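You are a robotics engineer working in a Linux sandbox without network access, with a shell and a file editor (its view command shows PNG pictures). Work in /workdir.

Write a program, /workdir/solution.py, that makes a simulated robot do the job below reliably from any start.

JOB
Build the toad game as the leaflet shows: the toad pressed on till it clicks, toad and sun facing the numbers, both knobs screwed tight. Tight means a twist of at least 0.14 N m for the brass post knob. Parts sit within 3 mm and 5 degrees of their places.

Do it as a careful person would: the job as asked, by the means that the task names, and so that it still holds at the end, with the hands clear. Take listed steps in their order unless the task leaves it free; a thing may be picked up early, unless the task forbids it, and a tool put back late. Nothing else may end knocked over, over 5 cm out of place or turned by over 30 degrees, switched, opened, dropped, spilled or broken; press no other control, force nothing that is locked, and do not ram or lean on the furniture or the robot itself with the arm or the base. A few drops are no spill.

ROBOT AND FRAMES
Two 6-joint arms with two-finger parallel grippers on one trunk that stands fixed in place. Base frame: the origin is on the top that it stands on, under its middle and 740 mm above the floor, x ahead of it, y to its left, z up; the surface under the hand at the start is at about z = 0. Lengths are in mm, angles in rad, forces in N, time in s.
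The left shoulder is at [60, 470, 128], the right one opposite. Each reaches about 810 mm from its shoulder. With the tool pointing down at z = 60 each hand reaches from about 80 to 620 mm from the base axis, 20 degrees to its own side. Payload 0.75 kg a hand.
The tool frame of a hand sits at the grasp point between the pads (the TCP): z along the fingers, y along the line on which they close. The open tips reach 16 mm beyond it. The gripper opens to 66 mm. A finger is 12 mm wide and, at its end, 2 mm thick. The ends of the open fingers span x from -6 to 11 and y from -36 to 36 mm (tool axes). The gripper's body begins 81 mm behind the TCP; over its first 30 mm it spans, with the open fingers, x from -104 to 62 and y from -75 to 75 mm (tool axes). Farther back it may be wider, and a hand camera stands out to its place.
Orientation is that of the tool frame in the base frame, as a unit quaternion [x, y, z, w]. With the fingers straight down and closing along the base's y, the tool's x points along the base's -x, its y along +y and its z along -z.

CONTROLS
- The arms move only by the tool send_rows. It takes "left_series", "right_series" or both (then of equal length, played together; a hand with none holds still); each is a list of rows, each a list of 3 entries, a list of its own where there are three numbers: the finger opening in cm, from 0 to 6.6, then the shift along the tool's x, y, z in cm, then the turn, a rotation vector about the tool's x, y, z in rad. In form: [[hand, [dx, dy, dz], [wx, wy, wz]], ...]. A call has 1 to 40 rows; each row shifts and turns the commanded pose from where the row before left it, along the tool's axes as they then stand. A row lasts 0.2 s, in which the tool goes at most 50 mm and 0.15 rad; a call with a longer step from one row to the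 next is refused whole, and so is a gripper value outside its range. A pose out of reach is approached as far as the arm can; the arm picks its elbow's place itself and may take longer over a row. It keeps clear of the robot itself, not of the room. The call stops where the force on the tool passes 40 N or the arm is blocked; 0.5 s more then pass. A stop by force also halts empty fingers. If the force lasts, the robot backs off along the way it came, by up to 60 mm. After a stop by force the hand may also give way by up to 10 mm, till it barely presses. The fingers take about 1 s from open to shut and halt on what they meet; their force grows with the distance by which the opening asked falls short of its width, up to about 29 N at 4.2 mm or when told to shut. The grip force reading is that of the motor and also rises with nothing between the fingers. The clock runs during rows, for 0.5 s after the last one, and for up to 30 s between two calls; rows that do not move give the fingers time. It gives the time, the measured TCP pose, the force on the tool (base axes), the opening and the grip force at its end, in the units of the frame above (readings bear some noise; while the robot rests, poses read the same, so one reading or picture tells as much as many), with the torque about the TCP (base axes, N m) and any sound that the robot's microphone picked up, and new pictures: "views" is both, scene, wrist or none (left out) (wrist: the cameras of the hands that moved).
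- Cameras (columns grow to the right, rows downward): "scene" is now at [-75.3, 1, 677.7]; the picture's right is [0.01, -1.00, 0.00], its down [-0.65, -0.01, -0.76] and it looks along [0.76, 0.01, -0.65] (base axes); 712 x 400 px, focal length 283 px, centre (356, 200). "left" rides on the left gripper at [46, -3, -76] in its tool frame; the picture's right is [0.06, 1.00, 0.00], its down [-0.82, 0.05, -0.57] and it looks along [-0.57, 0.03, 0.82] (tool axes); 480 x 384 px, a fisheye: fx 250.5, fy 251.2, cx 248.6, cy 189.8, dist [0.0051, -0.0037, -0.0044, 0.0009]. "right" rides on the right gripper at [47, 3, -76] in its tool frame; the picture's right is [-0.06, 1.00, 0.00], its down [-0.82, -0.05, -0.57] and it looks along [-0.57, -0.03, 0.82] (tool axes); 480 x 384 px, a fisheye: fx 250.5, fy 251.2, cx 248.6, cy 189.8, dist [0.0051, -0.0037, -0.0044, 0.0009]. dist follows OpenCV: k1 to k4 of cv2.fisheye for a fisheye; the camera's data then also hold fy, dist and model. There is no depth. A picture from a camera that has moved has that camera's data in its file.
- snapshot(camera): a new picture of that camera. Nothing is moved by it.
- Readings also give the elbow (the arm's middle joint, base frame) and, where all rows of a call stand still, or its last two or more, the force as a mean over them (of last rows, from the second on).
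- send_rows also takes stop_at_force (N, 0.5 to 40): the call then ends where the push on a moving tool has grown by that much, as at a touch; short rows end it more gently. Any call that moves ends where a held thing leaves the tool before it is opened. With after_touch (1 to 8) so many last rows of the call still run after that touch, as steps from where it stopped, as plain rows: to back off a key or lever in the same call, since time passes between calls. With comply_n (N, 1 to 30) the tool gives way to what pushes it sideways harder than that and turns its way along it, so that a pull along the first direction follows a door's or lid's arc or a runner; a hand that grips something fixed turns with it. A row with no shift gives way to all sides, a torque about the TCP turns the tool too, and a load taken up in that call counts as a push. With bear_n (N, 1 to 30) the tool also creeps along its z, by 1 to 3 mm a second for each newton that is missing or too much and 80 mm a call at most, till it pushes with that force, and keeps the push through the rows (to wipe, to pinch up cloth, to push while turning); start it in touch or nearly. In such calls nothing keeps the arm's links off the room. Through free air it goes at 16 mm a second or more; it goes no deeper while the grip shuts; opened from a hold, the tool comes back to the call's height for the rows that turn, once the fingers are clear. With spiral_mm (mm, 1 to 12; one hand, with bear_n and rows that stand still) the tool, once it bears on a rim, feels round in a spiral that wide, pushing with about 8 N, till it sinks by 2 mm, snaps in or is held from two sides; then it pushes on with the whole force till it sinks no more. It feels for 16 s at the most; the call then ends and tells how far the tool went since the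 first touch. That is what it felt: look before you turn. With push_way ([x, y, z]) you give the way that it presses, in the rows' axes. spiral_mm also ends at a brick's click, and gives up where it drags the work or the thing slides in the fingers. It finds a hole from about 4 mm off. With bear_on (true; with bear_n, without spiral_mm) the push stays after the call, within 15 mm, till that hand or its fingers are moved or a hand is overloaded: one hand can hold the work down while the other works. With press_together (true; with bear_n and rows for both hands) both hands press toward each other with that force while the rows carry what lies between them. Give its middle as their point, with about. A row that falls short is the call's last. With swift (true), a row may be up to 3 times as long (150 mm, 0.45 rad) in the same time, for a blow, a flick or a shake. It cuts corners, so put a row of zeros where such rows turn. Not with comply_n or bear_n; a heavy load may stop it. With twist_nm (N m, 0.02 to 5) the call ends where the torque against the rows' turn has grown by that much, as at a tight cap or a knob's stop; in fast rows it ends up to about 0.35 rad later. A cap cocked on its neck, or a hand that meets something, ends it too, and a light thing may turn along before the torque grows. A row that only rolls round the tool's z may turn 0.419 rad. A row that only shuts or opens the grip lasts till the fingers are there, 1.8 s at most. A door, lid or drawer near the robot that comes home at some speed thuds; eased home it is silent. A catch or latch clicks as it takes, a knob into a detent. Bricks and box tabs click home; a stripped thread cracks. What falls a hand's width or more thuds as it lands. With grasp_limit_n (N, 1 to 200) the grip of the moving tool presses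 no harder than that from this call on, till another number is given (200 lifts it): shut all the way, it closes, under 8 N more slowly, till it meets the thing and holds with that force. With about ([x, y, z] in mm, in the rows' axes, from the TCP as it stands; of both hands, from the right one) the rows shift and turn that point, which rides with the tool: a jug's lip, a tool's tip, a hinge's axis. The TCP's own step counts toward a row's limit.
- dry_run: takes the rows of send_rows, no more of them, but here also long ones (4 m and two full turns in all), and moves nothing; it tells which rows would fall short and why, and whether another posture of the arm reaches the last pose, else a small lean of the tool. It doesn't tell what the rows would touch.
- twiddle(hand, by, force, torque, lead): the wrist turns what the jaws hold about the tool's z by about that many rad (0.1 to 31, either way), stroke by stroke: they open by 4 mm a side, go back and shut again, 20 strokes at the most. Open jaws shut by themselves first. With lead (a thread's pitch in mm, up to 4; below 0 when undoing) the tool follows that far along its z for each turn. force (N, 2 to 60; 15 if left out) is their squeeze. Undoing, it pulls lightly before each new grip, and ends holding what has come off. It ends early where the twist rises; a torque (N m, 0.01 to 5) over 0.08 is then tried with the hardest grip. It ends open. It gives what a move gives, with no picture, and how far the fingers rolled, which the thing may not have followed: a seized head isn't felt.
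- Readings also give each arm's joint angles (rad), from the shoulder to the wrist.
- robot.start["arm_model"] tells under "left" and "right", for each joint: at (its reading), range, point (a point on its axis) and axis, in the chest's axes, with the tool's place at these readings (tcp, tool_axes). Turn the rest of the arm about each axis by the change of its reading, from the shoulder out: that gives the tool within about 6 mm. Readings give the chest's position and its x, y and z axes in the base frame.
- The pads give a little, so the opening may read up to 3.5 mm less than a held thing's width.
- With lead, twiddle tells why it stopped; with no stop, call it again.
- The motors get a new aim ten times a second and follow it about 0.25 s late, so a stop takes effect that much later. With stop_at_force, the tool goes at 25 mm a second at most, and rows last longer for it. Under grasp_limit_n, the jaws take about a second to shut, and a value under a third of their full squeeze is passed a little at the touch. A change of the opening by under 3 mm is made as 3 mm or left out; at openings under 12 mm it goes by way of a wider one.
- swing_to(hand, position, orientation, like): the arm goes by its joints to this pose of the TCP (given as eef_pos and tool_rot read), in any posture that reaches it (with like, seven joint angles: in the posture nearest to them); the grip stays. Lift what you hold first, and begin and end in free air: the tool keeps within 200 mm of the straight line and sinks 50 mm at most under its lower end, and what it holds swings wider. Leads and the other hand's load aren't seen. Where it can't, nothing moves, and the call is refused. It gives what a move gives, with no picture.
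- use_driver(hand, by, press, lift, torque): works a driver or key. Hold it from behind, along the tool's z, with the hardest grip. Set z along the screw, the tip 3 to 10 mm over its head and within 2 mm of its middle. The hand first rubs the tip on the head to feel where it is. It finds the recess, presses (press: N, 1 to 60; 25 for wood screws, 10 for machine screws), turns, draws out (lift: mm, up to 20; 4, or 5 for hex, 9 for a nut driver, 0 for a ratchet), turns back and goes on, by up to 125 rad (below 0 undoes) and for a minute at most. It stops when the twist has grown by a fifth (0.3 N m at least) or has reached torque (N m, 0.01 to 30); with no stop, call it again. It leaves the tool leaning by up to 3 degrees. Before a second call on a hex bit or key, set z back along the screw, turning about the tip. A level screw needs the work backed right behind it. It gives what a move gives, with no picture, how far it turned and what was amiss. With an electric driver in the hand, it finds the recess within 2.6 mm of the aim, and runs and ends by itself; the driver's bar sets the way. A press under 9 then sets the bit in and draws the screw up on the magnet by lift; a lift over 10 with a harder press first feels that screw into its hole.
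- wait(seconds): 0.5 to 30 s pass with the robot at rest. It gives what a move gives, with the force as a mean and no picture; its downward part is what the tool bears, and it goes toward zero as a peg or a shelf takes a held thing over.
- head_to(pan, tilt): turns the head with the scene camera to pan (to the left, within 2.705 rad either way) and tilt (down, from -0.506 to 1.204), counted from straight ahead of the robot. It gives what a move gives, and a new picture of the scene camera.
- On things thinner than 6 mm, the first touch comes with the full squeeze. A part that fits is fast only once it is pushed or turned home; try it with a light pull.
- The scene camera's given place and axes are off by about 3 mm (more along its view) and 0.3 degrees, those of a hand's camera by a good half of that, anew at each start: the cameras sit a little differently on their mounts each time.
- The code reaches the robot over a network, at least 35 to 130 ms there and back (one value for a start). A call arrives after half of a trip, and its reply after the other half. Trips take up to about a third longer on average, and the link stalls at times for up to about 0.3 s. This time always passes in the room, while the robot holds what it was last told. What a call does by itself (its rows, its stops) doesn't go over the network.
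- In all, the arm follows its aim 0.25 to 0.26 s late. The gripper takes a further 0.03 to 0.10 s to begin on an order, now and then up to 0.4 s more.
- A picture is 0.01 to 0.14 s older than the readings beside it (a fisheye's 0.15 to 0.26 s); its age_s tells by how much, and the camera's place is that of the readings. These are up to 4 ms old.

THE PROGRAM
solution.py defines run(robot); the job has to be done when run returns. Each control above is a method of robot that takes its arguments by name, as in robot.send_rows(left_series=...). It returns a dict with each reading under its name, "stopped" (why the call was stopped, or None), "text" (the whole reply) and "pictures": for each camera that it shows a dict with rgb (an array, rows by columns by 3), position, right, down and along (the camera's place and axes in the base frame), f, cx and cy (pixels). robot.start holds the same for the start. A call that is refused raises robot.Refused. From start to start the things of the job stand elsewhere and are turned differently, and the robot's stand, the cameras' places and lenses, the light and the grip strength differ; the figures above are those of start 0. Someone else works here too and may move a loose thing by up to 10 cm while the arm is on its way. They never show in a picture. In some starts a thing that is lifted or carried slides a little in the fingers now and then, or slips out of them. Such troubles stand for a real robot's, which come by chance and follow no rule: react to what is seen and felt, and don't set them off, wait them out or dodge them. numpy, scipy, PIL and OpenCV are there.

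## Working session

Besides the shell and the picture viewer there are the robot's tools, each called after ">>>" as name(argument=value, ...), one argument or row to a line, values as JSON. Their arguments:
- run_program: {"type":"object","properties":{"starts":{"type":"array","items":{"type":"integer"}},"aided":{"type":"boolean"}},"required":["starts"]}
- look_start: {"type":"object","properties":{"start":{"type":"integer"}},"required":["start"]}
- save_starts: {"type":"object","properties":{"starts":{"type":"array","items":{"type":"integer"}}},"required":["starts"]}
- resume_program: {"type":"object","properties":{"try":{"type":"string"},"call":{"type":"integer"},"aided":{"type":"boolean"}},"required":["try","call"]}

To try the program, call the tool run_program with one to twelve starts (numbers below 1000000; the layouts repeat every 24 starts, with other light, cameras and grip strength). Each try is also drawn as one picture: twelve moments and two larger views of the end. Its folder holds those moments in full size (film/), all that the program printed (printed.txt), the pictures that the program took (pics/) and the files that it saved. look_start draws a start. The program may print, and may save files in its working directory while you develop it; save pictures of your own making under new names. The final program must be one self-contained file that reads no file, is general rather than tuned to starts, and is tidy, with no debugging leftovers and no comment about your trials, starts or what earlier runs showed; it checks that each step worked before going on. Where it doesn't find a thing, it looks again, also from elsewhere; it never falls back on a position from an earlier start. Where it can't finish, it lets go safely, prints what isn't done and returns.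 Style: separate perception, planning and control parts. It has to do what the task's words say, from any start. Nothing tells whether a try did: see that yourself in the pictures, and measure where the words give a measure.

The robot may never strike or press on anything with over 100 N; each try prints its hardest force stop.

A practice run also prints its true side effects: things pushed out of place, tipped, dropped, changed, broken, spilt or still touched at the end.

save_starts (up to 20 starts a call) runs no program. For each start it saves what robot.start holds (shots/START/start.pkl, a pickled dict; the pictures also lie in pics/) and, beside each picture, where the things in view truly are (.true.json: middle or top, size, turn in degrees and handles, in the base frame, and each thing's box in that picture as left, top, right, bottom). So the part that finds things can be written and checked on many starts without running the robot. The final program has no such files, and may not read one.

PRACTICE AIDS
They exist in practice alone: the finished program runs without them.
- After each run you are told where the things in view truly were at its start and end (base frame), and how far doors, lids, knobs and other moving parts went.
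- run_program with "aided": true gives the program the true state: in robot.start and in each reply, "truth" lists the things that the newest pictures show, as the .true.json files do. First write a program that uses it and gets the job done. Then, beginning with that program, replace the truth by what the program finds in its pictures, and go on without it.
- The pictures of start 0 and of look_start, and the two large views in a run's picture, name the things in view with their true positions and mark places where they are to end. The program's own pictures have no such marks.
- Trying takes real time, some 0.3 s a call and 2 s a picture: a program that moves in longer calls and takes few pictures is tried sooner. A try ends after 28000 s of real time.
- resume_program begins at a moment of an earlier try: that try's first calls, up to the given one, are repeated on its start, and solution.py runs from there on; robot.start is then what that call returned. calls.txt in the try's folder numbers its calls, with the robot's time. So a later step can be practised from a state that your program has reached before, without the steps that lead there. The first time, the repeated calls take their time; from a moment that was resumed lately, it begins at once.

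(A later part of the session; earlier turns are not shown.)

```bash
cd /workdir; cat src/c_vision.py
```

```text
# =============================================================================
# PERCEPTION: pictures, and models fitted to their edges and colours
# =============================================================================
# Ranges of log(red / green), log(blue / green) and log(green), each taken relative to the table top.
COLOURS = {
    "wood": ((0.11, 0.62), (-0.6, 0.15), (-4.0, -0.25)), "pale": ((0.06, 0.5), (-0.6, -0.04), (-2.0, 0.4)),
    "red": ((0.5, 2.5), (-0.6, 0.35), (-4.0, 0.0)), "green": ((-1.2, -0.25), (-0.5, 0.15), (-3.0, 0.3)),
    "brass": ((-0.1, 0.45), (-3.0, -0.33), (-2.5, 0.5)), "yellow": ((-0.1, 0.3), (-3.0, -0.38), (-1.6, 0.5)),
    "cream": ((-0.06, 0.12), (-0.25, 0.06), (-1.1, 0.5)), "grey": ((-0.2, 0.0), (0.07, 0.32), (-1.2, 0.2)),
    "chrome": ((-0.25, 0.13), (-0.17, 0.4), (-2.2, 1.5)),
}


class Picture:
    """One picture with its lens; points are given in the camera's frame (right, down, along)."""

    def __init__(self, data):
        self.rgb = np.asarray(data["rgb"])
        self.height, self.width = self.rgb.shape[:2]
        self.focal = np.array([data["f"], data.get("fy", data["f"])], float)
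        self.middle = np.array([data["cx"], data["cy"]], float) - 0.5
        self.lens = np.asarray(data["dist"], float) if data.get("model") == "fisheye" else None
        axes = Rotation.from_matrix(np.c_[data["right"], data["down"], data["along"]]).as_matrix()
        self.reported = pose(axes, data["position"])
        tone = np.sqrt(self.rgb.astype(np.float32) / 255 + 0.02)
        self.tone = cv2.GaussianBlur(tone, (0, 0), 0.6)
        self.white = np.array([190.0, 172.0, 140.0])
        self._maps = {}

    def colour_map(self, colour):
        """How well each pixel fits a colour, from 0 to 1."""
        if colour not in self._maps:
            red, green, blue = np.log((cv2.GaussianBlur(self.rgb.astype(np.float32), (0, 0), 0.7) + 2) / self.white).T
            fits = [np.clip(0.5 + np.minimum(value - low, high - value) / fade, 0, 1)
                    for value, (low, high), fade in zip((red - green, blue - green, green), COLOURS[colour], (0.08, 0.1, 0.3))]
            fits += [self.standing_out().T] if colour == "chrome" else []
            self._maps[colour] = np.ascontiguousarray(np.prod(fits, axis=0).T, np.float32)
        return self._maps[colour]

    def standing_out(self):
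        """How far each pixel differs from the ground round it, from 0 to 1."""
        tone = np.minimum(250 * self.tone, 255).astype(np.uint8)
        differences = [250 * self.tone - 0.5 - cv2.medianBlur(tone, size) for size in (31, 71)]
        contrast = np.max([np.abs(d).mean(2) + 2 * np.abs(d[..., 0] - d[..., 2]) for d in differences], axis=0)
        return cv2.GaussianBlur(np.clip((contrast - 8) / 14, 0, 1), (0, 0), 0.8)

    def edge_maps(self, blur):
        """For eight directions, by how much each pixel is more of an edge than its surroundings."""
        if blur not in self._maps:
            smooth = cv2.GaussianBlur(self.tone, (0, 0), 0.6)
            gx, gy = (cv2.Sobel(smooth, cv2.CV_32F, dx, 1 - dx, scale=1 / 8) for dx in (1, 0))
            xx, xy, yy = (gx * gx).mean(2), (gx * gy).mean(2), (gy * gy).mean(2)
            angle, strength = 0.5 * np.arctan2(2 * xy, xx - yy), (xx + yy) / (xx + yy + 0.015 ** 2)
            layers = [(strength * np.cos(angle - k * math.pi / 8) ** 8).astype(np.float32) for k in range(8)]
            self._maps[blur] = np.array([cv2.GaussianBlur(a, (0, 0), blur) - cv2.GaussianBlur(a, (0, 0), 3 * blur + 2) for a in layers]) * blur
        return self._maps[blur]

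    def _bend(self, angle):
        k, square = self.lens, angle * angle
        return angle * (1 + square * (k[0] + square * (k[1] + square * (k[2] + square * k[3]))))

    def project(self, points):
        if self.lens is None:
            return points[..., :2] / np.maximum(points[..., 2:], 1.0) * self.focal + self.middle
        side = np.maximum(np.hypot(points[..., 0], points[..., 1]), 1e-9)
        bent = self._bend(np.minimum(np.arctan2(side, points[..., 2]), 1.7))
        return points[..., :2] * (bent / side)[..., None] * self.focal + self.middle

    def rays(self, pixels):
        plane = (np.asarray(pixels, float) - self.middle) / self.focal
        if self.lens is None:
            return unit(np.concatenate([plane, np.ones_like(plane[..., :1])], axis=-1))
        bent = np.maximum(np.linalg.norm(plane, axis=-1, keepdims=True), 1e-9)
        angle = bent.copy()
        for _ in range(4):
            angle += bent - self._bend(angle)
        return np.concatenate([plane / bent * np.sin(angle), np.cos(angle)], axis=-1)

    def slopes(self, points):
        """How the pixels change with the points: n x 2 x 3."""
        here = self.project(points)
        return np.stack([(self.project(points + 0.01 * axis) - here) / 0.01 for axis in np.eye(3)], axis=-1)

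    def grid(self, step):
        """Every so many pixels, as rows by columns by 2."""
        return np.stack(np.meshgrid(np.arange(0, self.width, step), np.arange(0, self.height, step)), axis=-1) + (step - 1) / 2

    def contains(self, pixels, margin=3):
        inside = np.all((pixels >= margin) & (pixels <= np.array([self.width, self.height]) - 1 - margin), axis=-1)
        if self.lens is None:
            return inside
        return inside & (np.linalg.norm(pixels - self.middle, axis=-1) < 262 - margin)


def lookup(image, pixels):
    """The image at the pixels (... x 2), interpolated."""
    grid = pixels.reshape(-1, 2).astype(np.float32)
    count = len(grid)
    grid = np.resize(grid, (count // 512 + 1, 512, 2)) if count else np.zeros((1, 512, 2), np.float32)
    values = cv2.remap(image, grid, None, cv2.INTER_LINEAR, borderMode=cv2.BORDER_REPLICATE)
    return values.reshape(-1, *image.shape[2:])[:count].reshape(pixels.shape[:-1] + image.shape[2:])


class Link:
    """A pose that a fit may change; it is drawn back to its home."""
    pinned = False

    def __init__(self, T):
        self.set(T)
        self.covariance = np.zeros((6, 6))

    def set(self, T):
        self.T, self.home, self.pinned = T.copy(), T.copy(), False

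    def accept(self, looseness):
        """Moves the home, unless it is pinned, to where a fit has put the link, along the axes on which it is loose."""
        loose = np.r_[np.broadcast_to(looseness[0], 3) > 0.4, np.broadcast_to(looseness[1], 3) > 0.4]
        self.home = self.home @ step_pose(step_between(self.home, self.T) * loose * (not self.pinned))


def chain_pose(chain):
    return functools.reduce(np.matmul, [link.T for link in chain], np.eye(4))


class Item:
    """A shape at the end of a chain of links."""

    def __init__(self, shape, chain):
        self.shape, self.chain = shape, list(chain)

    @property
    def T(self):
        return chain_pose(self.chain)


class View:
    """A picture, the links to its camera, the items that may show in it, where it is blind, and its loose links."""

    def __init__(self, picture, chain, items=(), blind=None, free=()):
        self.picture, self.chain, self.items, self.free = picture, list(chain), list(items), dict(free)
        self.blind = np.zeros((picture.height, picture.width), np.uint8) if blind is None else blind

    @property
    def T(self):
        return chain_pose(self.chain)

    def pixels(self, points):
        return self.picture.project(apply(inv(self.T), points))

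    def first_hits(self, rays, items):
        """For rays from the camera (base axes), how many of their lengths away the nearest of some items lies."""
        eye, nearest = self.T[:3, 3], np.full(len(rays), np.inf)
        for item in items:
            back = inv(item.T)
            nearest = np.minimum(nearest, item.shape.hit(apply(back, eye), rays @ back[:3, :3].T))
        return nearest

    def in_sight(self, points):
        """Which points of the base frame the picture shows."""
        local = apply(inv(self.T), points)
        pixels = self.picture.project(local)
        shown = self.picture.contains(pixels) & (local[:, 2] > 5) & (lookup(self.blind, pixels) == 0)
        rays = points[shown] - self.T[:3, 3]
        shown[shown] = self.first_hits(rays, self.items) > 1 - 0.6 / np.linalg.norm(rays, axis=1)
        return shown

    def shows_well(self, points):
        """Which points of the ground a small thing would be seen on, whole and from near enough."""
        near = np.linalg.norm(points - self.T[:3, 3], axis=1) < 1.5 * self.picture.focal[0]
        return near & self.in_sight(points + 4 * EZ) & self.in_sight(points + 30 * EZ)

    def depth_map(self, items, step=3):
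        """How far each pixel sees among some items; 0 where the picture is blind."""
        grid = self.picture.grid(step)
        depth = self.first_hits(self.picture.rays(grid.reshape(-1, 2)) @ self.T[:3, :3].T, items).reshape(grid.shape[:2])
        depth = np.where(self.picture.contains(grid), depth, 0).repeat(step, 0).repeat(step, 1)
        return np.where(self.blind, 0, depth[:self.picture.height, :self.picture.width])

    def others(self, item):
        return [other for other in self.items if other.chain[-1] is not item.chain[-1]]

    def room_for(self, item):
        """How far each pixel sees without an item; 0 where it shows another thing of the same shape."""
        others = self.others(item)
        twins = self.depth_map([other for other in others if other.shape is item.shape])
        return np.where(ndimage.minimum_filter(np.where(twins > 0, twins, np.inf), 5) < np.inf, 0, self.depth_map(others))

    def unexplained(self, item):
        """1 for each pixel, but 0 near the edges of things other than an item."""
        mask = np.ones(self.blind.shape, np.uint8)
        for other in self.others(item):
            index, shape = self.edges(other)[0], other.shape
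            points = shape.point[index] + np.linspace(-0.4, 0.4, 5)[:, None, None] * shape.direction[index] * shape.length[index, None]
            pixels = self.pixels(apply(other.T, points.reshape(-1, 3)))
            column, row = np.round(pixels[self.picture.contains(pixels)]).astype(int).T
            mask[row, column] = 0
        return cv2.erode(mask, np.ones((3, 3), np.uint8))

    def edges(self, item):
        """The item's visible edge points: their index and the number of pixels that each stands for."""
        shape = item.shape
        to_camera = inv(self.T) @ item.T
        sight = unit(inv(to_camera)[:3, 3] - shape.point)
        a, b = np.sum(sight * shape.normal_a, axis=1), np.sum(sight * shape.normal_b, axis=1)
        index = np.flatnonzero(np.where(shape.soft, a * b < 0, (a > 0) | (b > 0)))
        index = index[self.in_sight(apply(item.T, shape.point[index] + 0.1 * (shape.normal_a[index] + shape.normal_b[index])))]
        ends = [self.picture.project(apply(to_camera, shape.point[index] + k * shape.direction[index])) for k in (0, 1)]
        return index, np.linalg.norm(ends[1] - ends[0], axis=1) * shape.length[index]

    def colour_share(self, item):
        """How well the item's visible skin has its colours, and how many pixels it covers."""
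        shape, T = item.shape, item.T
        stride = len(shape.skin) // 600 + 1
        skin, normal, colours = shape.skin[::stride], shape.skin_normal[::stride], shape.skin_colour[::stride]
        sight = apply(inv(T), self.T[:3, 3]) - skin
        facing = np.sum(unit(sight) * normal, axis=1)
        shown = (facing > 0.15) & np.isin(colours, list(COLOURS))
        shown[shown] = self.in_sight(apply(T, skin[shown] + 0.3 * normal[shown]))
        area = stride * facing * (2 * shape.spacing * self.picture.focal[0]) ** 2 / np.sum(sight ** 2, axis=1)
        pixels = self.pixels(apply(T, skin))
        good = sum(area[mine] @ lookup(self.picture.colour_map(colour), pixels[mine])
                   for colour in set(colours[shown]) for mine in [shown & (colours == colour)])
        return good / max(area[shown].sum(), 1e-9), area[shown].sum()


class EdgeMatch:
    """The edges of a picture that lie near the edge points of one item."""
    CANDIDATES = 4

    def __init__(self, view, item):
        self.view, self.item = view, item
        self.index, self.extent = view.edges(item)
        self.points = item.shape.point[self.index]

    def seek(self, reach):
        view = self.view
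        to_camera = inv(view.T) @ self.item.T
        self.origin = view.picture.project(apply(to_camera, self.points))
        tangent = unit(view.picture.project(apply(to_camera, self.points + self.item.shape.direction[self.index])) - self.origin)
        self.normal = np.c_[-tangent[:, 1], tangent[:, 0]]
        offsets = np.arange(-reach - 1.5, reach + 1.6, 0.5)
        line = self.origin[:, None] + offsets[:, None] * self.normal[:, None]
        profile = sum(lookup(view.picture.tone, line + k * tangent[:, None]) for k in (-1.5, 0, 1.5)) / 3
        slope = np.sqrt(np.mean((profile[:, 2:] - profile[:, :-2]) ** 2, axis=2))
        before, here, after = slope[:, :-2], slope[:, 1:-1], slope[:, 2:]
        strength = np.where((here > before) & (here >= after), here, 0)
        place = offsets[2:-2] + 0.25 * (before - after) / np.minimum(before - 2 * here + after, -1e-9)
        best = np.argsort(-strength, axis=1)[:, :self.CANDIDATES]
        strength = np.take_along_axis(strength, best, 1)
        self.offset = np.where(strength > 0, np.take_along_axis(place, best, 1), 0)
        self.trust = strength ** 2 / (strength ** 2 + 0.012 ** 2) * np.sqrt(np.minimum(strength / 0.05, 1))

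    def residuals(self, spread):
        """For each point: the way to the edge in pixels, how much it counts, and the point in the camera's frame."""
        local = apply(inv(self.view.T) @ self.item.T, self.points)
        misses = self.offset - np.sum((self.view.picture.project(local) - self.origin) * self.normal, axis=1)[:, None]
        shares = self.trust * np.exp(-0.5 * (misses / spread) ** 2)
        total = shares.sum(1)
        return (shares * misses).sum(1) / (total + 1e-9), total / (total + 0.15), local

    def borne_out(self):
        """The length in pixels of the item's edges that the picture bears out."""
        return float(self.residuals(0.7)[1] @ self.extent) / 0.87


def link_slopes(chain, sign, world, pull, columns, jacobian):
    """Adds how the residuals change with each free link of a chain."""
    T = np.eye(4)
    for link in chain:
        T = T @ link.T
        if link in columns:
            rows = np.c_[pull @ T[:3, :3], np.cross(world - T[:3, 3], pull) @ T[:3, :3]]
            jacobian[:, columns[link]:columns[link] + 6] += sign * rows


COARSE_FIT, FINE_FIT = (4.0, 2.8, 1.8, 1.1, 0.7), (2.0, 1.1, 0.7)


def fit(sightings, free, spreads=FINE_FIT):
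    """Moves the free links so that the items' edges meet those in the pictures.

    Sightings pair a view with an item; `free` tells for each link how far it may stray from its home,
    in mm and in degrees about its own axes. The spreads are the pixel tolerances of the rounds.
    """
    columns = {link: 6 * k for k, link in enumerate(free)}
    stiffness = np.concatenate([np.r_[np.broadcast_to(mm, 3), np.broadcast_to(deg, 3) * DEG] for mm, deg in free.values()]) ** -2.0
    for k, spread in enumerate(spreads):
        if k == 0 or spread == 1.1:
            matches = [EdgeMatch(view, item) for view, item in sightings]
        for match in matches:
            match.seek(math.ceil(2.5 * spread))
        for _ in range(3):
            hessian = np.diag(stiffness)
            push = stiffness * np.concatenate([step_between(link.T, link.home) for link in free])
            for match in matches:
                if not len(match.points):
                    continue
                miss, share, local = match.residuals(spread)
                camera = match.view.T
                pull = np.einsum("ni,nij->nj", match.normal, match.view.picture.slopes(local)) @ camera[:3, :3].T
                jacobian = np.zeros((len(miss), len(push)))
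                link_slopes(match.item.chain, 1, apply(camera, local), pull, columns, jacobian)
                link_slopes(match.view.chain, -1, apply(camera, local), pull, columns, jacobian)
                weighted = jacobian.T * (share * match.extent / (10 * spread ** 2))
                hessian += weighted @ jacobian
                push += weighted @ miss
            covariance = np.linalg.inv(hessian)
            step = covariance @ push
            for link, column in columns.items():
                link.T = link.T @ step_pose(step[column:column + 6])
                link.covariance = covariance[column:column + 6, column:column + 6]
    return matches


def support(matches):
    """The share of the visible edges that the pictures bear out; little that is visible counts for little."""
    return sum(match.borne_out() for match in matches) / (sum(match.extent.sum() for match in matches) + 12)


def pose_scores(picture, depth, fresh, shape, poses, count, blur):
    """For poses of a shape in the camera's frame: the sums of its edge and colour fits, and of their weights."""
    def seen(points):
        local = apply(poses, points).astype(np.float32)
        pixels = picture.project(local)
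        column = np.clip(pixels[..., 0] + 0.5, 0, picture.width - 1).astype(int)
        row = np.clip(pixels[..., 1] + 0.5, 0, picture.height - 1).astype(int)
        return local, pixels, row, column, (local[..., 2] > 5) & (np.linalg.norm(local, axis=-1) < depth[row, column] + 5)

    def facing(points, normals):
        return eyes @ normals.T - np.sum(points * normals, axis=1)

    eyes, random, sums = inv(poses)[:, :3, 3], np.random.default_rng(0), np.zeros((4, len(poses)))
    odds = shape.length * np.where(shape.soft, 0.5, 1)
    k = random.choice(len(odds), count * (4 if shape.soft.mean() > 0.5 else 1), p=odds / odds.sum())
    local, pixels, row, column, shown = seen(shape.point[k])
    a, b = facing(shape.point[k], shape.normal_a[k]), facing(shape.point[k], shape.normal_b[k])
    weight = shown * np.where(shape.soft[k], 2.0 * (a * b < 0), (a > 0) | (b > 0))
    along = picture.project(local + shape.direction[k] @ np.swapaxes(poses[:, :3, :3], 1, 2)) - pixels
    layer = np.round(np.arctan2(along[..., 1], along[..., 0]) * 8 / math.pi + 4).astype(int) % 8
    sums[0], sums[1] = np.sum(weight * fresh[row, column] * picture.edge_maps(blur)[layer, row, column], axis=1), weight.sum(1)
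    for colour in set(shape.skin_colour) & set(COLOURS):
        mine = np.flatnonzero(shape.skin_colour == colour)
        k = random.choice(mine, math.ceil(count * len(mine) / len(shape.skin)))
        _, _, row, column, shown = seen(shape.skin[k])
        weight = shown * np.maximum(facing(shape.skin[k], shape.skin_normal[k]), 0) / np.linalg.norm(eyes, axis=1)[:, None]
        sums[2] += np.sum(weight * picture.colour_map(colour)[row, column], axis=1)
        sums[3] += weight.sum(1)
    return sums


def best_poses(views, item, poses, keep, blur=1.6):
    """Those of many poses of an item that suit the views best, no two of them alike."""
    shape = item.shape
    masks = [(view.room_for(item), view.unexplained(item) if shape.radius < 50 else view.blind == 0) for view in views]
    for count, survivors in ((24, len(poses) // 12 + 300), (90, 300), (400, 300)):
        sums = np.hstack([sum(pose_scores(view.picture, *mask, shape, inv(view.T) @ poses[k:k + 1500], count, blur)
                              for view, mask in zip(views, masks)) for k in range(0, len(poses), 1500)])
        scores = sums[0] / (sums[1] + 0.15 * count) + 0.8 * sums[2] / (sums[3] + 0.04 * count)
        poses = poses[np.argsort(-scores)[:survivors]]
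    chosen, corners = [], np.array(list(itertools.product(*zip(shape.low, shape.high))))
    while len(poses) and len(chosen) < keep:
        chosen.append(poses[0])
        apart = np.min([np.linalg.norm(apply(poses, corners) - apply(poses[0] @ S, corners), axis=-1).max(1) for S in shape.symmetries], axis=0)
        poses = poses[apart > 5 + 0.08 * shape.radius]
    return chosen
```

```bash
cd /workdir; cat src/f_planner.py
```

```text
def edge_information(view, item):
    """What a view would tell of an item's pose: 6 x 6, for shifts and for turns times its radius."""
    index, extent = view.edges(item)
    shape = item.shape
    sight = shape.point[index] - apply(inv(item.T), view.T[:3, 3])
    across = unit(np.cross(shape.direction[index], sight))
    rows = np.c_[across, np.cross(shape.point[index] - shape.centre, across) / shape.radius]
    rows *= view.picture.focal[0] / np.linalg.norm(sight, axis=1)[:, None]
    return rows.T @ (rows * extent[:, None]) / 10


POST_OPENING, POST_RISE, BACK_OFF, LIFT = 44.0, 55.0, 50.0, 25.0


def glide(A, B, swing=None, spacing=12.0):
    """Upright poses from A to B; the yaw changes by `swing`, or else the short way."""
    swing = wrap(yaw_of(B) - yaw_of(A)) if swing is None else swing
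    count = math.ceil(max(norm(B[:2, 3] - A[:2, 3]), 170 * abs(swing)) / spacing) + 1
    poses = turn(EZ, yaw_of(A) + np.linspace(0, swing, count))
    poses[:, :2, 3] = np.linspace(A[:2, 3], B[:2, 3], count)
    return poses


def leading(flags):
    """How many of the flags along the last axis are true before the first false one."""
    return np.cumprod(flags, axis=-1).sum(-1)


class Planner:
    """Chooses postures, paths and grasps for the arms among the things of the scene."""
    GAZE, PULL_COST = 17 * DEG, 3.0

    def __init__(self, scene, arms):
        self.scene, self.arms = scene, arms

    def other(self, arm):
        return self.arms[arm is self.arms[0]]

    def obstacles(self, arm=None, without=(), later=()):
        """What stands on the table; with an arm, also the other arm and its load, now and in later postures."""
        placed = [(thing.shape, thing.T) for thing in self.scene.things if not thing.held and thing not in without]
        if arm is None:
            return Obstacles(placed)
        other = self.other(arm)
        figure = other.figure(without)
        return Obstacles(placed, np.vstack([np.c_[figure.centres(q), figure.radii] for q in (other.posture, *later)]))

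    def path(self, arm, goal):
        figure, obstacles = arm.figure(), self.obstacles(arm)
        return plan_path(figure, obstacles, arm.posture, goal) if obstacles.clearance(figure, goal)[0] > -2 else None

    def rise(self, arm):
        """By how much a hand has to go straight up for what it holds to be clear."""
        heights, obstacles = span(LIFT, 85, 5), self.obstacles()
        load = apply(arm.load.T, shape_balls(arm.load.shape)[:, :3])
        gaps = obstacles.gaps(load + heights[:, None, None] * EZ, 0.0).min(1)
        return heights[np.argmax(np.minimum(gaps, 7))]

    def roll_room(self, arm, thing, opening):
        """How far a hand that is round a thing can turn back, and on, about its own axis."""
        angles = span(0, 5.6, 0.1)[:, None] * [-1, 1]
        postures = np.tile(arm.posture_for(moved(arm.T, 12 * EZ)), (angles.size, 1))
        postures[:, 5] += arm.linkage.signs[5] * angles.T.ravel()
        free = self.obstacles(arm, [thing]).clearance(Figure(arm.linkage, opening), postures) > 6
        return 0.1 * np.maximum(leading((free & (np.abs(postures[:, 5]) < 2.65)).reshape(2, -1)[:, 1:]), 1)

    def gazes(self, arm, target, distances, lowest_deg, later=()):
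        """Postures, clear of everything, in which the hand's camera has a point in the open part of its picture."""
        cameras = combos(pose(position=target), turns(EZ, 24), turns(EY, 13, 90 + lowest_deg, 180), turns(EZ, 30),
                         slide(-EZ, distances), turn(EX, -self.GAZE))
        postures = arm.linkage.joints(cameras @ inv(arm.mount.T))
        postures = postures[np.isfinite(postures).all(1) & (np.abs(postures[:, 3]) < 1.5)]
        postures = postures[np.random.default_rng(0).permutation(len(postures))[:500]]
        return postures[self.obstacles(arm, later=later).clearance(arm.figure(), postures) > 22]

    def viewpoint(self, arm, things, distances, lowest_deg, unlike=(), known=0.0, tries=30):
        """The posture from which the arm's camera tells most of some things, with a bonus for differing from others."""
        postures = self.gazes(arm, np.mean([thing.middle for thing in things], axis=0), distances, lowest_deg)
        if not len(postures):
            return None
        costs = joint_distance(postures, arm.posture) / 500
        if len(unlike):
            costs = -np.min([np.linalg.norm(postures - q, axis=1) for q in unlike], axis=0) * 3
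        order = np.argsort(costs[:4 * tries])[:tries]
        items = self.scene.things + self.other(arm).items()

        def gain(posture):
            view = View(arm.picture, [Link(arm.linkage.tool(posture)), arm.mount], items, arm.blind())
            return np.mean([np.linalg.slogdet(np.eye(6) + known + edge_information(view, thing))[1] for thing in things]) / 2

        return postures[max(order, key=lambda k: gain(postures[k]) - costs[k])]

    def watch_post(self, arm, thing, target, later=(), known=0.0):
        """The posture from which the arm's camera adds most to what is known of a thing and of what lies round a point."""
        near = 85 + thing.shape.radius * 0.7
        choices = (self.gazes(arm, target, near + np.add(extra, (0, 30, 70)), 15, later) for extra in (0, 90, 180))
        postures = next((choice for choice in choices if len(choice) > 3), np.zeros((0, 6)))
        postures = postures[np.argsort(joint_distance(postures[:150], arm.posture))[:60]]
        items = self.scene.things + self.other(arm).items()

        def gain(posture):
            view = View(arm.picture, [Link(arm.linkage.tool(posture)), arm.mount], items, arm.blind())
            blur = np.trace(np.linalg.inv(np.eye(6) + known + edge_information(view, thing)))
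            return -math.log(blur) - joint_distance(posture, arm.posture) / 700

        return max(postures, key=gain, default=None)

    def outlook(self, arm, points):
        """The posture from which the arm's camera sees most of many points of the ground."""
        postures = self.gazes(arm, points.mean(0), (210, 260, 310), 50)[:24]
        items = self.scene.things + self.other(arm).items()

        def seen(posture):
            view = View(arm.picture, [Link(arm.linkage.tool(posture)), arm.mount], items, arm.blind())
            return np.mean(view.shows_well(points)) - joint_distance(posture, arm.posture) / 8000

        return max(postures, key=seen, default=None)

    def press_post(self, toad):
        """The arm, and the tool's pose on the toad, with which the fingertips best press on its back."""
        tools = pinches(shift(z=44), (90, 270), (-30, -20, 20, 30)) @ shift(z=-7)
        tools, obstacles, options = tools[tools[:, 1, 2] < 0], self.obstacles(without=[toad]), []
        for arm in self.arms:
            postures = arm.linkage.joints(np.array([toad.T @ shift(z=height) @ tools for height in (0, 35)]))
            usable = np.isfinite(postures).all(axis=(0, 2)) & (obstacles.clearance(Figure(arm.linkage, 24), postures[0]) > 4)
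            costs = strain(postures).max(0) + joint_distance(postures[0], arm.posture) / 200
            options += [(cost, arm, tool) for cost, tool in zip(costs[usable], tools[usable])]
        if not options:
            raise Trouble("no hand gets at the toad's back")
        return min(options, key=lambda option: option[0])[1:]

    def free_spot(self, arm):
        """A near spot of the bare table, with room all round, on which an arm can set its load down."""
        shape, obstacles = arm.load.shape, self.obstacles(arm)
        laid = shape.laid(pose(arm.load.T[:3, :3])[None])[0]
        poses = combos(grid_poses(*TABLE, 25), flat(0, 0, yaw_of(laid)) if tilt_of(laid) < 10 * DEG else laid)
        postures = arm.linkage.joints(moved(poses, LIFT * EZ) @ inv(arm.load.in_hand))
        room = obstacles.gaps(apply(poses, shape_balls(shape)[:, :3]), 0.0, table=-np.inf).min(1)
        merits = room + np.minimum(obstacles.clearance(arm.figure(), postures), 15) - joint_distance(postures, arm.posture) / 100 - strain(postures)
        return Spot(None, poses[np.argmax(np.nan_to_num(merits, nan=-np.inf))])

    def work_site(self):
        """Where the arms reach all of the cabinet: between the trays, its back to the robot, as near as there is room."""
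        y = np.mean([tray.T[1, 3] for tray in self.scene.all("board tray", "deck tray")])
        poses = np.array([flat(x, y, math.pi / 2) for x in span(430, 470, 5)])
        return poses[np.argmax(np.r_[self.crowding(poses[:-1]) <= 12, True])]

    def crowding(self, poses):
        """For poses of the cabinet: how far it would push into the trays, and three times that for other things."""
        worst = np.zeros(len(poses))
        for thing in self.scene.things:
            if thing.kind != "cabinet" and thing.carrier is None:
                tray = thing.kind in FURNITURE
                points = apply(thing.T, shape_balls(thing.shape)[:, :3] if thing.kind in SMALL else thing.shape.point[::3])
                points = points[(points[:, 2] < STUD_Z) & (np.abs(points[:, 1] - poses[0, 1, 3]) < 300)]
                if len(points):
                    inside = np.min(SHAPES["cabinet"].high[:2] - np.abs(apply(inv(poses), points)[..., :2]), axis=2).max(1)
                    worst += np.maximum(inside + 2, 0) if tray else 3 * np.maximum(inside + 8, 0)
        return worst

    def cabinet_tracks(self, goal):
        """Tracks along which the cabinet may slide to a goal: to a spot with room, round there, and on; by their cost."""
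        start, options = self.scene.one("cabinet").T, []
        short = wrap(yaw_of(goal) - yaw_of(start))
        swings = (short, short - math.copysign(2 * math.pi, short))[:1 + (abs(short) > 140 * DEG)]
        for swing, spot in itertools.product(swings, [start, goal, *grid_poses((0, 120), (-45, 45), 15) @ goal]):
            first, last = (flat(*spot[:2, 3], yaw_of(T)) for T in (start, goal))
            track = np.vstack([glide(start, first), glide(first, last, swing)[1:], glide(last, goal)[1:]])
            options.append((self.crowding(track[::2]).max() + 0.25 * len(track) + 0.03 * spot[0, 3], track))
        return sorted(options, key=lambda option: option[0])

    def post_grips(self, track):
        """Grips on two posts, one for each arm, with which the cabinet can go farthest along a track; and how far."""
        cabinet, choices = self.scene.one("cabinet"), []
        grips = pinches([shift(*post, POST_Z - 20) for post in POSTS], (0, 90, 180, 270), (0, 20, -20, 35, -35))
        carried = [thing for thing in self.scene.things if cabinet.link in thing.chain]
        others, own = self.obstacles(without=carried), Obstacles([(thing.shape, track[0] @ inv(cabinet.T) @ thing.T) for thing in carried])
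        for arm in self.arms:
            figure, tools = Figure(arm.linkage, POST_OPENING), track[None] @ grips[:, None]
            postures, above = (arm.linkage.joints(moved(tools, height * EZ)) for height in (0, POST_RISE))
            steady = np.abs(np.diff(postures, axis=1, prepend=postures[:, :1])).max(2) < 0.35
            steady[:, 0] &= np.minimum(own.clearance(figure, postures[:, 0]), own.clearance(figure, above[:, 0])) > 3
            counts = leading(steady & np.isfinite(above).all(2))
            counts = [leading(others.clearance(figure, q[:count]) > 6) for q, count in zip(postures, counts)]
            choices.append([(count, grip, figure.centres(q[:count]), figure.radii) for count, grip, q in zip(counts, grips, postures) if count > 1])
        best, most = (0, None), 0
        pairs = sorted(itertools.product(*choices), key=lambda pair: -min(pair[0][0], pair[1][0]))
        for (count_a, grip_a, balls_a, radii), (count_b, grip_b, balls_b, _) in pairs:
            lean = 0.5 * (grip_a[2, 2] + grip_b[2, 2] + 2) / (1 - math.cos(20 * DEG))
            if min(count_a, count_b) - lean > most and norm(grip_a[:2, 3] - grip_b[:2, 3]) > 100:
                count = leading([np.min(cdist(a, b) - radii - radii[:, None]) > 12 for a, b in zip(balls_a, balls_b)])
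                if count - lean > most:
                    best, most = (count, (grip_a, grip_b)), count - lean
        return best

    def pulls_along(self, track):
        """The pulls, each a stretch and its grips, that take the cabinet along a track; None if it would get stuck."""
        count, grips = self.post_grips(track)
        if count == len(track):
            return [(track, grips)]
        later = self.pulls_along(track[count - 1:]) if count > 3 else None
        return later and [(track[:count], grips), *later]

    def next_pull(self, goal):
        """The first pull on the cabinet's best way to a goal."""
        best, least = None, math.inf
        for cost, track in self.cabinet_tracks(goal):
            if cost + self.PULL_COST * (best is not None and len(best) - 1) > least:
                break
            pulls = self.pulls_along(track)
            if pulls and cost + self.PULL_COST * len(pulls) < least:
                best, least = pulls, cost + self.PULL_COST * len(pulls)
        if best is None:
            raise Trouble("there is no way to slide the cabinet to its place")
        return best[0]
```

```bash
cd /workdir; cat src/g_routes.py; sed -n 50,150p src/e_kinematics.py
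```

```text
Grasp = collections.namedtuple("Grasp", "pose width gape cost")
Hold = collections.namedtuple("Hold", "arm grasp cost")
Route = collections.namedtuple("Route", "cost hold way target taker", defaults=[None])


def pinches(places, yaws_deg, tilts_deg):
    """Tool poses that pinch from above at places: the line of closing is y turned by a yaw, and the hand leans about it."""
    return combos(places, turn(EZ, np.multiply(yaws_deg, DEG)), turn(EY, math.pi + np.multiply(tilts_deg, DEG)), shift(*-PAD))


def board_pinches(shape):
    """Pinches on a board's faces, along its upper and lower edge, and across it for when it lies flat."""
    yaws = (0, 180)[:3 - len(shape.symmetries)]
    reach = shape.high[0] - 17
    for x in np.linspace(-reach, reach, 9):
        top = 200 - shape.hit(np.array([x, 0, 200.0]), -EZ[None])[0]
        yield pinches(shift(x, 0, top - 12), yaws, span(-75, 75, 15)), 6.0, 20.0, abs(x) / 80
        yield pinches(shift(x, 0, 12), yaws, span(90, 270, 30)), 6.0, 20.0, abs(x) / 80 + 1
        if top < 56 and abs(x) < 1 or top < 41:
            for face in SIGNS:
                lying = shift(x, 4.5 * face, top / 2) @ turn(EX, -face * math.pi / 2)
                yield pinches(lying, yaws, (0, 20, -20)), top, 16.0, abs(x) / 40 + 2


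def part_pinches(kind):
    """Families of pinches on a thing: poses, width, spare opening, cost."""
    if kind == "deck":
        for z, cost in ((17.2, 0), (19, 1.5)):
            yield pinches(shift(0, 30, z), (0, 180), span(-30, 30, 7.5)), 14.0, 18.0, cost
    elif kind == "toad":
        for z, cost in ((11.5, 0), (14, 0.3)):
            for skew in (0, 12, -12, 24, -24):
                yield pinches(shift(z=z), (90 + skew, 270 + skew), span(-40, 40, 10)), 45.2, 20.0, cost + abs(skew) / 8
    elif kind == "wheel":
        for z, roll, cost in ((11, 0, 0), (13, 0, 0.5), (15, 0, 1.5), (14, 12, 2.5), (14, -12, 2.5)):
            yield pinches(shift(z=z) @ turn(EX, roll * DEG), 0, span(-40, 40, 10)), 21.6, 18.0, cost
        yield pinches(shift(z=WHEEL_HUB_Z) @ turn(EX, math.pi / 4) @ shift(z=11), (0, 180), span(-20, 20, 10)), 2.8, 13.0, 2
    elif kind == "knob":
        for z, spare, cost in ((9.5, 16, 0), (11.5, 16, 0.5), (13.5, 9, 3), (15, 9, 6)):
            yield pinches(shift(z=z), 0, span(-50, 50, 10)) @ shift(PAD[0]), 25.4, spare, cost
        yield pinches(shift(z=5), 0, span(60, 300, 30)), 25.4, 16.0, 2
        yield pinches(shift(z=9.3) @ turn(EX, math.pi / 2), (0, 180), (0, 30, -30)), 18.7, 16.0, 3
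    elif kind == "bridge":
        yield pinches(shift(z=33), 0, span(-50, 50, 10)), 11.8, 18.0, 0
        for roll in (15, -15, 28, -28, 40, -40):
            yield pinches(shift(z=33) @ turn(EX, roll * DEG), 0, span(-30, 30, 15)), 12.0, 18.0, (roll / 15) ** 2
        for side, back in itertools.product(SIGNS, (2.5, 5.5)):
            foot = shift(26 * side, 0, 6.4)
            yield combos(foot, turns(EY, 20), pinches(shift(z=back), 0, 0)), 14.7, 16.0, 1.5 + back / 5
            yield combos(foot, turns(EZ, 45, -45, 45), turns(EX, 15, -150, 150), pinches(shift(z=back), 90, 0)), 14.7, 14.0, 1.5 + back / 5
    else:
        yield from board_pinches(SHAPES[kind])


@functools.cache
def grasps_of(kind):
    """The ways to take a thing, but for its symmetries, in which the open hand gets to it untouched."""
    grasps, shape = [], SHAPES[kind]
    for poses, width, spare, cost in part_pinches(kind):
        gape = min(width + spare, OPEN)
        balls = np.vstack([BODY_BALLS, finger_balls(width + (8 if kind == "toad" else 3))])
        for T in poses:
            if min(np.min(shape.depth(apply(T @ shift(z=-back), balls[:, :3])) - balls[:, 3]) for back in (0, 10, 20)) > -0.5:
                grasps.append(Grasp(T, width, gape, cost))
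    return grasps


def strain(postures):
    """How awkward postures are: near the joints' ends, or stretched out."""
    room = np.minimum(postures - JOINT_LOW, JOINT_HIGH - postures)
    return np.sum(np.exp(-room / 0.12), axis=-1) + 3 * np.exp(-room[..., 2] / 0.25)


def awkwardness(kind, grasp):
    """How ill a grasp suits the fitting of an upright thing."""
    lever, lean = norm(apply(grasp.pose, PAD)[:2]), math.acos(np.clip(-grasp.pose[2, 2], -1, 1))
    if kind == "knob":
        return 0.0 if lean < 7 * DEG and norm(apply(grasp.pose, PAD * EZ)[:2]) < 3 else math.inf
    return lever / 12 * (kind != "deck") + (lean / (25 * DEG)) ** 2


def hindrance(kind, grasp):
    """How ill a grasp suits a further leg; it is worst if a small thing cannot be set down with it."""
    tips = finger_balls(grasp.gape)
    grounded = np.min(apply(grasp.pose, tips[:, :3])[:, 2] - tips[:, 3]) < 0.6 or grasp.pose[2, 2] > -0.4
    return 4 * (1 + grasp.pose[2, 2]) + 12 * (grounded and kind in SMALL)


class Router:
    """Finds the cheapest way of a thing to its goal: in one hand, by way of a resting place, or from hand to hand."""
    REST_COST, HANDOVER_COST, DETOUR_COST = 7.0, 7.0, 14.0

    def __init__(self, planner, thing, goal, depth):
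        self.planner, self.thing, self.goal, self.depth = planner, thing, goal, depth
        self.arms, self.obstacles = planner.arms, planner.obstacles(without=[thing])
        self.grasps = list(grasps_of(thing.kind))
        if thing.held:
            width = thing.carrier.width
            self.grasps.append(Grasp(inv(thing.in_hand), width, min(width + 14, OPEN), 0.0))
        self.poses = np.array([grasp.pose for grasp in self.grasps])
        self.symmetries = np.array(thing.shape.symmetries)
        self.takes = np.array([grasp.cost for grasp in self.grasps])
        self.retakes = np.where(np.arange(len(self.grasps)) < len(grasps_of(thing.kind)), self.takes, np.inf)

    def holds(self, T, rise, checked=True):
        """For the thing at a pose, by arm and grasp: what it costs to be there, and which symmetry does best."""
        tools = combos(T, self.symmetries, self.poses)
        gapes = np.tile([grasp.gape for grasp in self.grasps], len(self.symmetries))
        costs = np.full((2, len(tools)), np.inf)
        down = np.flatnonzero(tools[:, 2, 2] < -0.4)
        stages = np.array([tools[down], tools[down] @ shift(z=-BACK_OFF), moved(tools[down], rise * EZ)])
        for arm, cost in zip(self.arms, costs):
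            postures = arm.linkage.joints(stages)
            sound = np.abs(postures - postures[0]).max(axis=(0, 2)) < 0.8
            cost[down[sound]] = strain(postures[:, sound]).max(0) + 2 * (1 + tools[down[sound], 2, 2])
            for gape in set(gapes[down[sound]]) if checked else ():
                figure, mine = Figure(arm.linkage, gape), sound & (gapes[down] == gape)
                gaps = self.obstacles.gaps(figure.centres(postures[0, mine]), figure.radii)
                tips = figure.radii < 2.6
                gap = np.minimum(gaps[:, tips].min(1) + 0.5, gaps[:, ~tips].min(1))
                gap[gap > 0] = np.minimum(gap[gap > 0], self.obstacles.clearance(figure, postures[1, mine][gap > 0]) - 2)
                cost[down[mine]] += np.where(gap > 1, 5 * np.exp(-gap / 2.5), np.inf)
        costs = costs.reshape(2, len(self.symmetries), -1)
        return costs.min(1), costs.argmin(1)

    def hold(self, a, g, symmetry=0, cost=0.0):
        grasp = self.grasps[g]
        return Hold(self.arms[a], grasp._replace(pose=self.symmetries[symmetry] @ grasp.pose), cost)

    def rests(self):
        """Upright poses on flat ground with room all round."""
        shape, xs, ys, cell, poses = self.thing.shape, (290, 660), (-400, 400), 2.5, []
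        if self.thing.kind not in SMALL:
            return []
        grid = grid_poses(xs, ys, cell)[:, :3, 3]
        grid[:, 2] = self.planner.scene.ground(grid)[0]
        heights = self.obstacles.floor(grid).reshape(len(span(*xs, cell)), -1)
        level = (ndimage.morphological_gradient(heights, 2) < 1) & (np.abs(heights - grid[:, 2].reshape(heights.shape)) < 1)
        distances = cell * ndimage.distance_transform_edt(np.pad(level, 1))[1:-1, 1:-1]
        for yaw in np.eye(4)[None] if self.thing.kind == "knob" else turns(EZ, 45, 0, 359 / min(len(shape.symmetries), 2)):
            outline = np.unique(np.round(apply(yaw, shape_balls(shape)[:, :3])[:, :2] / cell).astype(int), axis=0)
            room = np.min([np.roll(distances, -offset, (0, 1)) for offset in outline], axis=0).ravel()
            spots = grid[room > 4][np.argsort((np.abs(grid[:, 1]) + grid[:, 0] - 4 * np.minimum(room, 14))[room > 4])]
            while len(spots):
                poses.append(moved(yaw, spots[0]))
                spots = spots[np.linalg.norm(spots - spots[0], axis=1) > 10 + 0.12 * abs(spots[0, 1]) + 24 * (spots[0, 2] < 30)]
        return poses

    def by_rest(self, starts, ends):
        """By arm and grasp: the cost of going on by way of a resting place, and that place."""
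        def onward(T, checked):
            costs, symmetries = self.holds(T, LIFT, checked)
            return costs + self.REST_COST + np.min(costs + self.retakes + ends), symmetries

        best, places = np.full(ends.shape, np.inf), np.zeros((*ends.shape, 4, 4))
        hopes = [(np.min(starts + onward(T, False)[0]), T) for T in self.rests()]
        for hope, T in sorted(hopes, key=lambda pair: pair[0])[:60]:
            if hope >= np.min(starts + best):
                break
            costs, symmetries = onward(T, True)
            better = costs < best
            best[better], places[better] = costs[better], T @ self.symmetries[symmetries[better]]
        return best, places

    def apart(self, giver, taker):
        """Whether two hands can hold the thing together, and each can back off."""
        def balls(grasp):
            hand = np.vstack([BODY_BALLS, finger_balls(grasp.gape), finger_balls(grasp.width)[:16]])
            return apply(grasp.pose, hand[:, :3]), hand[:, 3], grasp.pose[:3, 2]

        (a, radii, way_a), (b, _, way_b) = balls(giver), balls(taker)
        needed = (radii + np.minimum(radii, 7))[:, None] + radii + np.minimum(radii, 7)
        return all(np.all(cdist(a - back_a * way_a, b - back_b * way_b) > needed) for back_a, back_b in ((0, 0), (25, 0), (0, 25)))

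    def meeting(self, giver, taker):
        """The cost and the pose at which the thing best passes from one hold to the other."""
        spins = np.array([pose(R) for R in Rotation.random(500, random_state=0).as_matrix()])
        spots = [shift(x, y, z) for x in (390, 470) for y in (-90, 0, 90) for z in (200, 270)]
        poses = combos(spots, np.vstack([turns(EZ, 10), spins]), shift(*-self.thing.shape.centre))
        costs, postures, figures = np.zeros(len(poses)), [], []
        for hold in (giver, taker):
            tools = poses @ hold.grasp.pose
            q = hold.arm.linkage.joints(np.array([tools, tools @ shift(z=-BACK_OFF)]))
            sound = np.abs(q[0] - q[1]).max(1) < 0.6
            costs += np.where(sound, strain(q).max(0) + 1.5 * (1 + tools[:, 2, 2]) + 0.4 * np.abs(q[0, :, 3]), np.inf)
            postures.append(q)
            figures.append(Figure(hold.arm.linkage, hold.grasp.gape, self.thing.shape, inv(hold.grasp.pose)))
        costs += poses[:, 2, 3] / 200
        for k in np.argsort(costs)[:40]:
            if costs[k] < np.inf and all(self.obstacles.clearance(figure, q[:, k]).min() > 25 for figure, q in zip(figures, postures)):
                a, b = (figure.centres(q[0, k])[:len(UPPER_BALLS) + len(FOREARM_BALLS)] for figure, q in zip(figures, postures))
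                if cdist(a, b).min() > 110:
                    return costs[k] / 2, poses[k]
        return np.inf, None

    def by_handover(self, starts, symmetries, ends):
        pairs = [(starts[a, i] + ends[1 - a, j], a, i, j) for a in (0, 1)
                 for i in np.flatnonzero(starts[a] < np.inf) for j in np.flatnonzero(ends[1 - a] < np.inf)]
        best, tried = Route(np.inf, None, None, None), 0
        for cost, a, i, j in sorted(pairs)[:6000]:
            if cost + self.HANDOVER_COST + 2 > best.cost or tried > 30:
                break
            giver = self.hold(a, i, symmetries[a, i])
            for taker in (self.hold(1 - a, j, k) for k in range(0, len(self.symmetries), len(self.symmetries) // 9 + 1)):
                if self.apart(giver.grasp, taker.grasp):
                    tried += 1
                    extra, T = self.meeting(giver, taker)
                    if cost + self.HANDOVER_COST + extra < best.cost:
                        best = Route(cost + self.HANDOVER_COST + extra, giver, "hand over", T, taker)
        return best

    def route(self, last_way=None):
        """The hold to begin with and what to do with it next: fit the thing, rest it or hand it over."""
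        thing = self.thing
        if thing.held:
            starts, symmetries = np.full((2, len(self.grasps)), np.inf), np.zeros((2, len(self.grasps)), int)
            starts[self.arms.index(thing.carrier.arm), -1] = 0
        else:
            starts, symmetries = self.holds(thing.T, LIFT)
            starts += self.takes
        ends, turned = self.holds(self.goal, self.depth + 15)
        ends += [awkwardness(thing.kind, grasp) for grasp in self.grasps]

        def cheapest(way, costs, targets):
            a, g = np.unravel_index(np.argmin(starts + costs), costs.shape)
            return Route(starts[a, g] + costs[a, g], self.hold(a, g, symmetries[a, g]), way, targets[a, g])

        routes = [cheapest("fit", ends, self.goal @ self.symmetries[turned])]
        if routes[0].cost > starts.min() + ends.min() + self.REST_COST:
            onward = self.DETOUR_COST + np.array([hindrance(thing.kind, grasp) for grasp in self.grasps])
            detours = np.minimum(ends, onward + np.minimum(ends.min(1, keepdims=True), self.DETOUR_COST))
            routes.append(cheapest("rest", *self.by_rest(starts, detours)))
            routes.append(self.by_handover(starts, symmetries, (ends if last_way == "hand over" else detours) + self.retakes))
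        best = min(routes, key=lambda route: route.cost)
        if best.cost == np.inf:
            raise Trouble(f"there is no way to bring the {thing.kind} to its place")
        return best

    def cost(self):
        try:
            return self.route().cost
        except Trouble:
            return math.inf

class Obstacles:
    """The table, shapes at poses as their boxes, and balls."""
    FAR = 40.0

    def __init__(self, placed, balls=None):
        self.groups = [(inv(T), shape, inv(shape.box_poses)) for shape, T in placed]
        self.balls = balls

    def gaps(self, centres, radii, table=0.0):
        """The free space round each ball, told up to FAR; the table is taken to be at a height."""
        points, radii = centres.reshape(-1, 3), np.broadcast_to(radii, centres.shape[:-1]).ravel()
        gaps = np.minimum(points[:, 2] - table - radii, self.FAR)
        for back, shape, box_backs in self.groups:
            local = apply(back, points)
            outside = np.maximum(np.maximum(shape.low - local, local - shape.high), 0)
            near = np.flatnonzero(np.linalg.norm(outside, axis=1) - radii < gaps)
            if len(near):
                beyond = np.abs(apply(box_backs, local[near])) - shape.box_halves[:, None]
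                distance = np.linalg.norm(np.maximum(beyond, 0), axis=2) + np.minimum(beyond.max(2), 0)
                gaps[near] = np.minimum(gaps[near], distance.min(0) - radii[near])
        if self.balls is not None:
            gaps = np.minimum(gaps, (cdist(points, self.balls[:, :3]) - self.balls[:, 3]).min(1) - radii)
        return gaps.reshape(centres.shape[:-1])

    def floor(self, points):
        """The height of the highest surface over or under each point."""
        heights = np.zeros(len(points))
        for back, shape, _ in self.groups:
            tops, down = apply(back, np.c_[points[:, :2], np.full(len(points), 400.0)]), -back[None, :3, 2]
            for solid in shape.solids:
                near = np.flatnonzero(np.linalg.norm(np.cross(tops - solid.centre, down), axis=1) < solid.radius)
                enter, leave = solid.crossing(tops[near], down)
                local, met = tops[near] + enter[:, None] * down, enter < leave
                for x, y, radius, _, _ in shape.holes:
                    met &= np.hypot(local[:, 0] - x, local[:, 1] - y) > radius
                heights[near[met]] = np.maximum(heights[near[met]], 400 - enter[met])
        return heights

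    def clearance(self, figure, qs):
        """The least free space round the figure in each posture; -inf for one that is nan or has the wrist over the shoulder."""
        qs = np.atleast_2d(qs)
        least = np.full(len(qs), -np.inf)
        valid = np.flatnonzero(np.isfinite(qs).all(1) & (Linkage.outreach(qs) > 70))
        for k in range(0, len(valid), 64):
            batch = valid[k:k + 64]
            least[batch] = self.gaps(figure.centres(qs[batch]), figure.radii).min(1)
        return least


def joint_distance(a, b):
    """About how far the arm's farthest point travels between two postures."""
    return np.linalg.norm((a - b) * JOINT_WEIGHT, axis=-1)


def joint_line(a, b, spacing=10.0):
    return np.linspace(a, b, math.ceil(joint_distance(a, b) / spacing) + 2)


def plan_path(figure, obstacles, start, goal, margin=16.0, rounds=400):
    """Postures from start to goal between which straight joint moves are free; None if none are found.

    The margin fades in from what the two ends have themselves.
    """
    at_start, at_goal = np.minimum(obstacles.clearance(figure, np.array([start, goal])) - 1.0, margin)

    def free(a, b):
        line = joint_line(a, b)
        needed = np.minimum(margin, np.minimum(at_start + 0.12 * joint_distance(line, start), at_goal + 0.12 * joint_distance(line, goal)))
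        return all(np.all(obstacles.clearance(figure, line[k::step]) >= needed[k::step]) for k, step in ((2, 4), (0, 4), (1, 2)))

    def raised(q):
        postures = figure.linkage.joints(np.array([moved(figure.linkage.tool(q), h * EZ) for h in (40, 80, 130)]))
        return [p for p in (*postures, q - (0, 0.12, 0, 0, 0, 0), q - (0, 0.3, 0, 0, 0, 0)) if np.isfinite(p).all()]

    if free(start, goal):
        return [start, goal]
    random = np.random.default_rng(0)
    trees = [[[start]], [[goal]]]
    seeds = [q for pair in itertools.zip_longest(raised(start), raised(goal)) for q in pair if q is not None]
    for k in range(rounds):
        spread = np.array([0.3, 0.25, 0.3, 0.4, 0.3, 0.5]) * (1 + k / 100)
        sample = start + random.random() * (goal - start) + spread * random.normal(size=6) - (0, 0.25, 0, 0, 0, 0)
        sample = seeds[k] if k < len(seeds) else np.clip(sample, JOINT_LOW, JOINT_HIGH)
        if obstacles.clearance(figure, sample)[0] < min(margin, max(at_start, at_goal)):
            continue
        branches = []
        for tree in trees:
            nearest = sorted(tree, key=lambda branch: joint_distance(branch[-1], sample))[:2]
            branches.append(next((branch + [sample] for branch in nearest if free(branch[-1], sample)), None))
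            tree += [branches[-1]] if branches[-1] else []
        if all(branches):
            path, k = branches[0] + branches[1][-2::-1], 0
            while k < len(path) - 2:
                if free(path[k], path[k + 2]):
                    del path[k + 1]
                else:
                    k += 1
            return path
    return None
```

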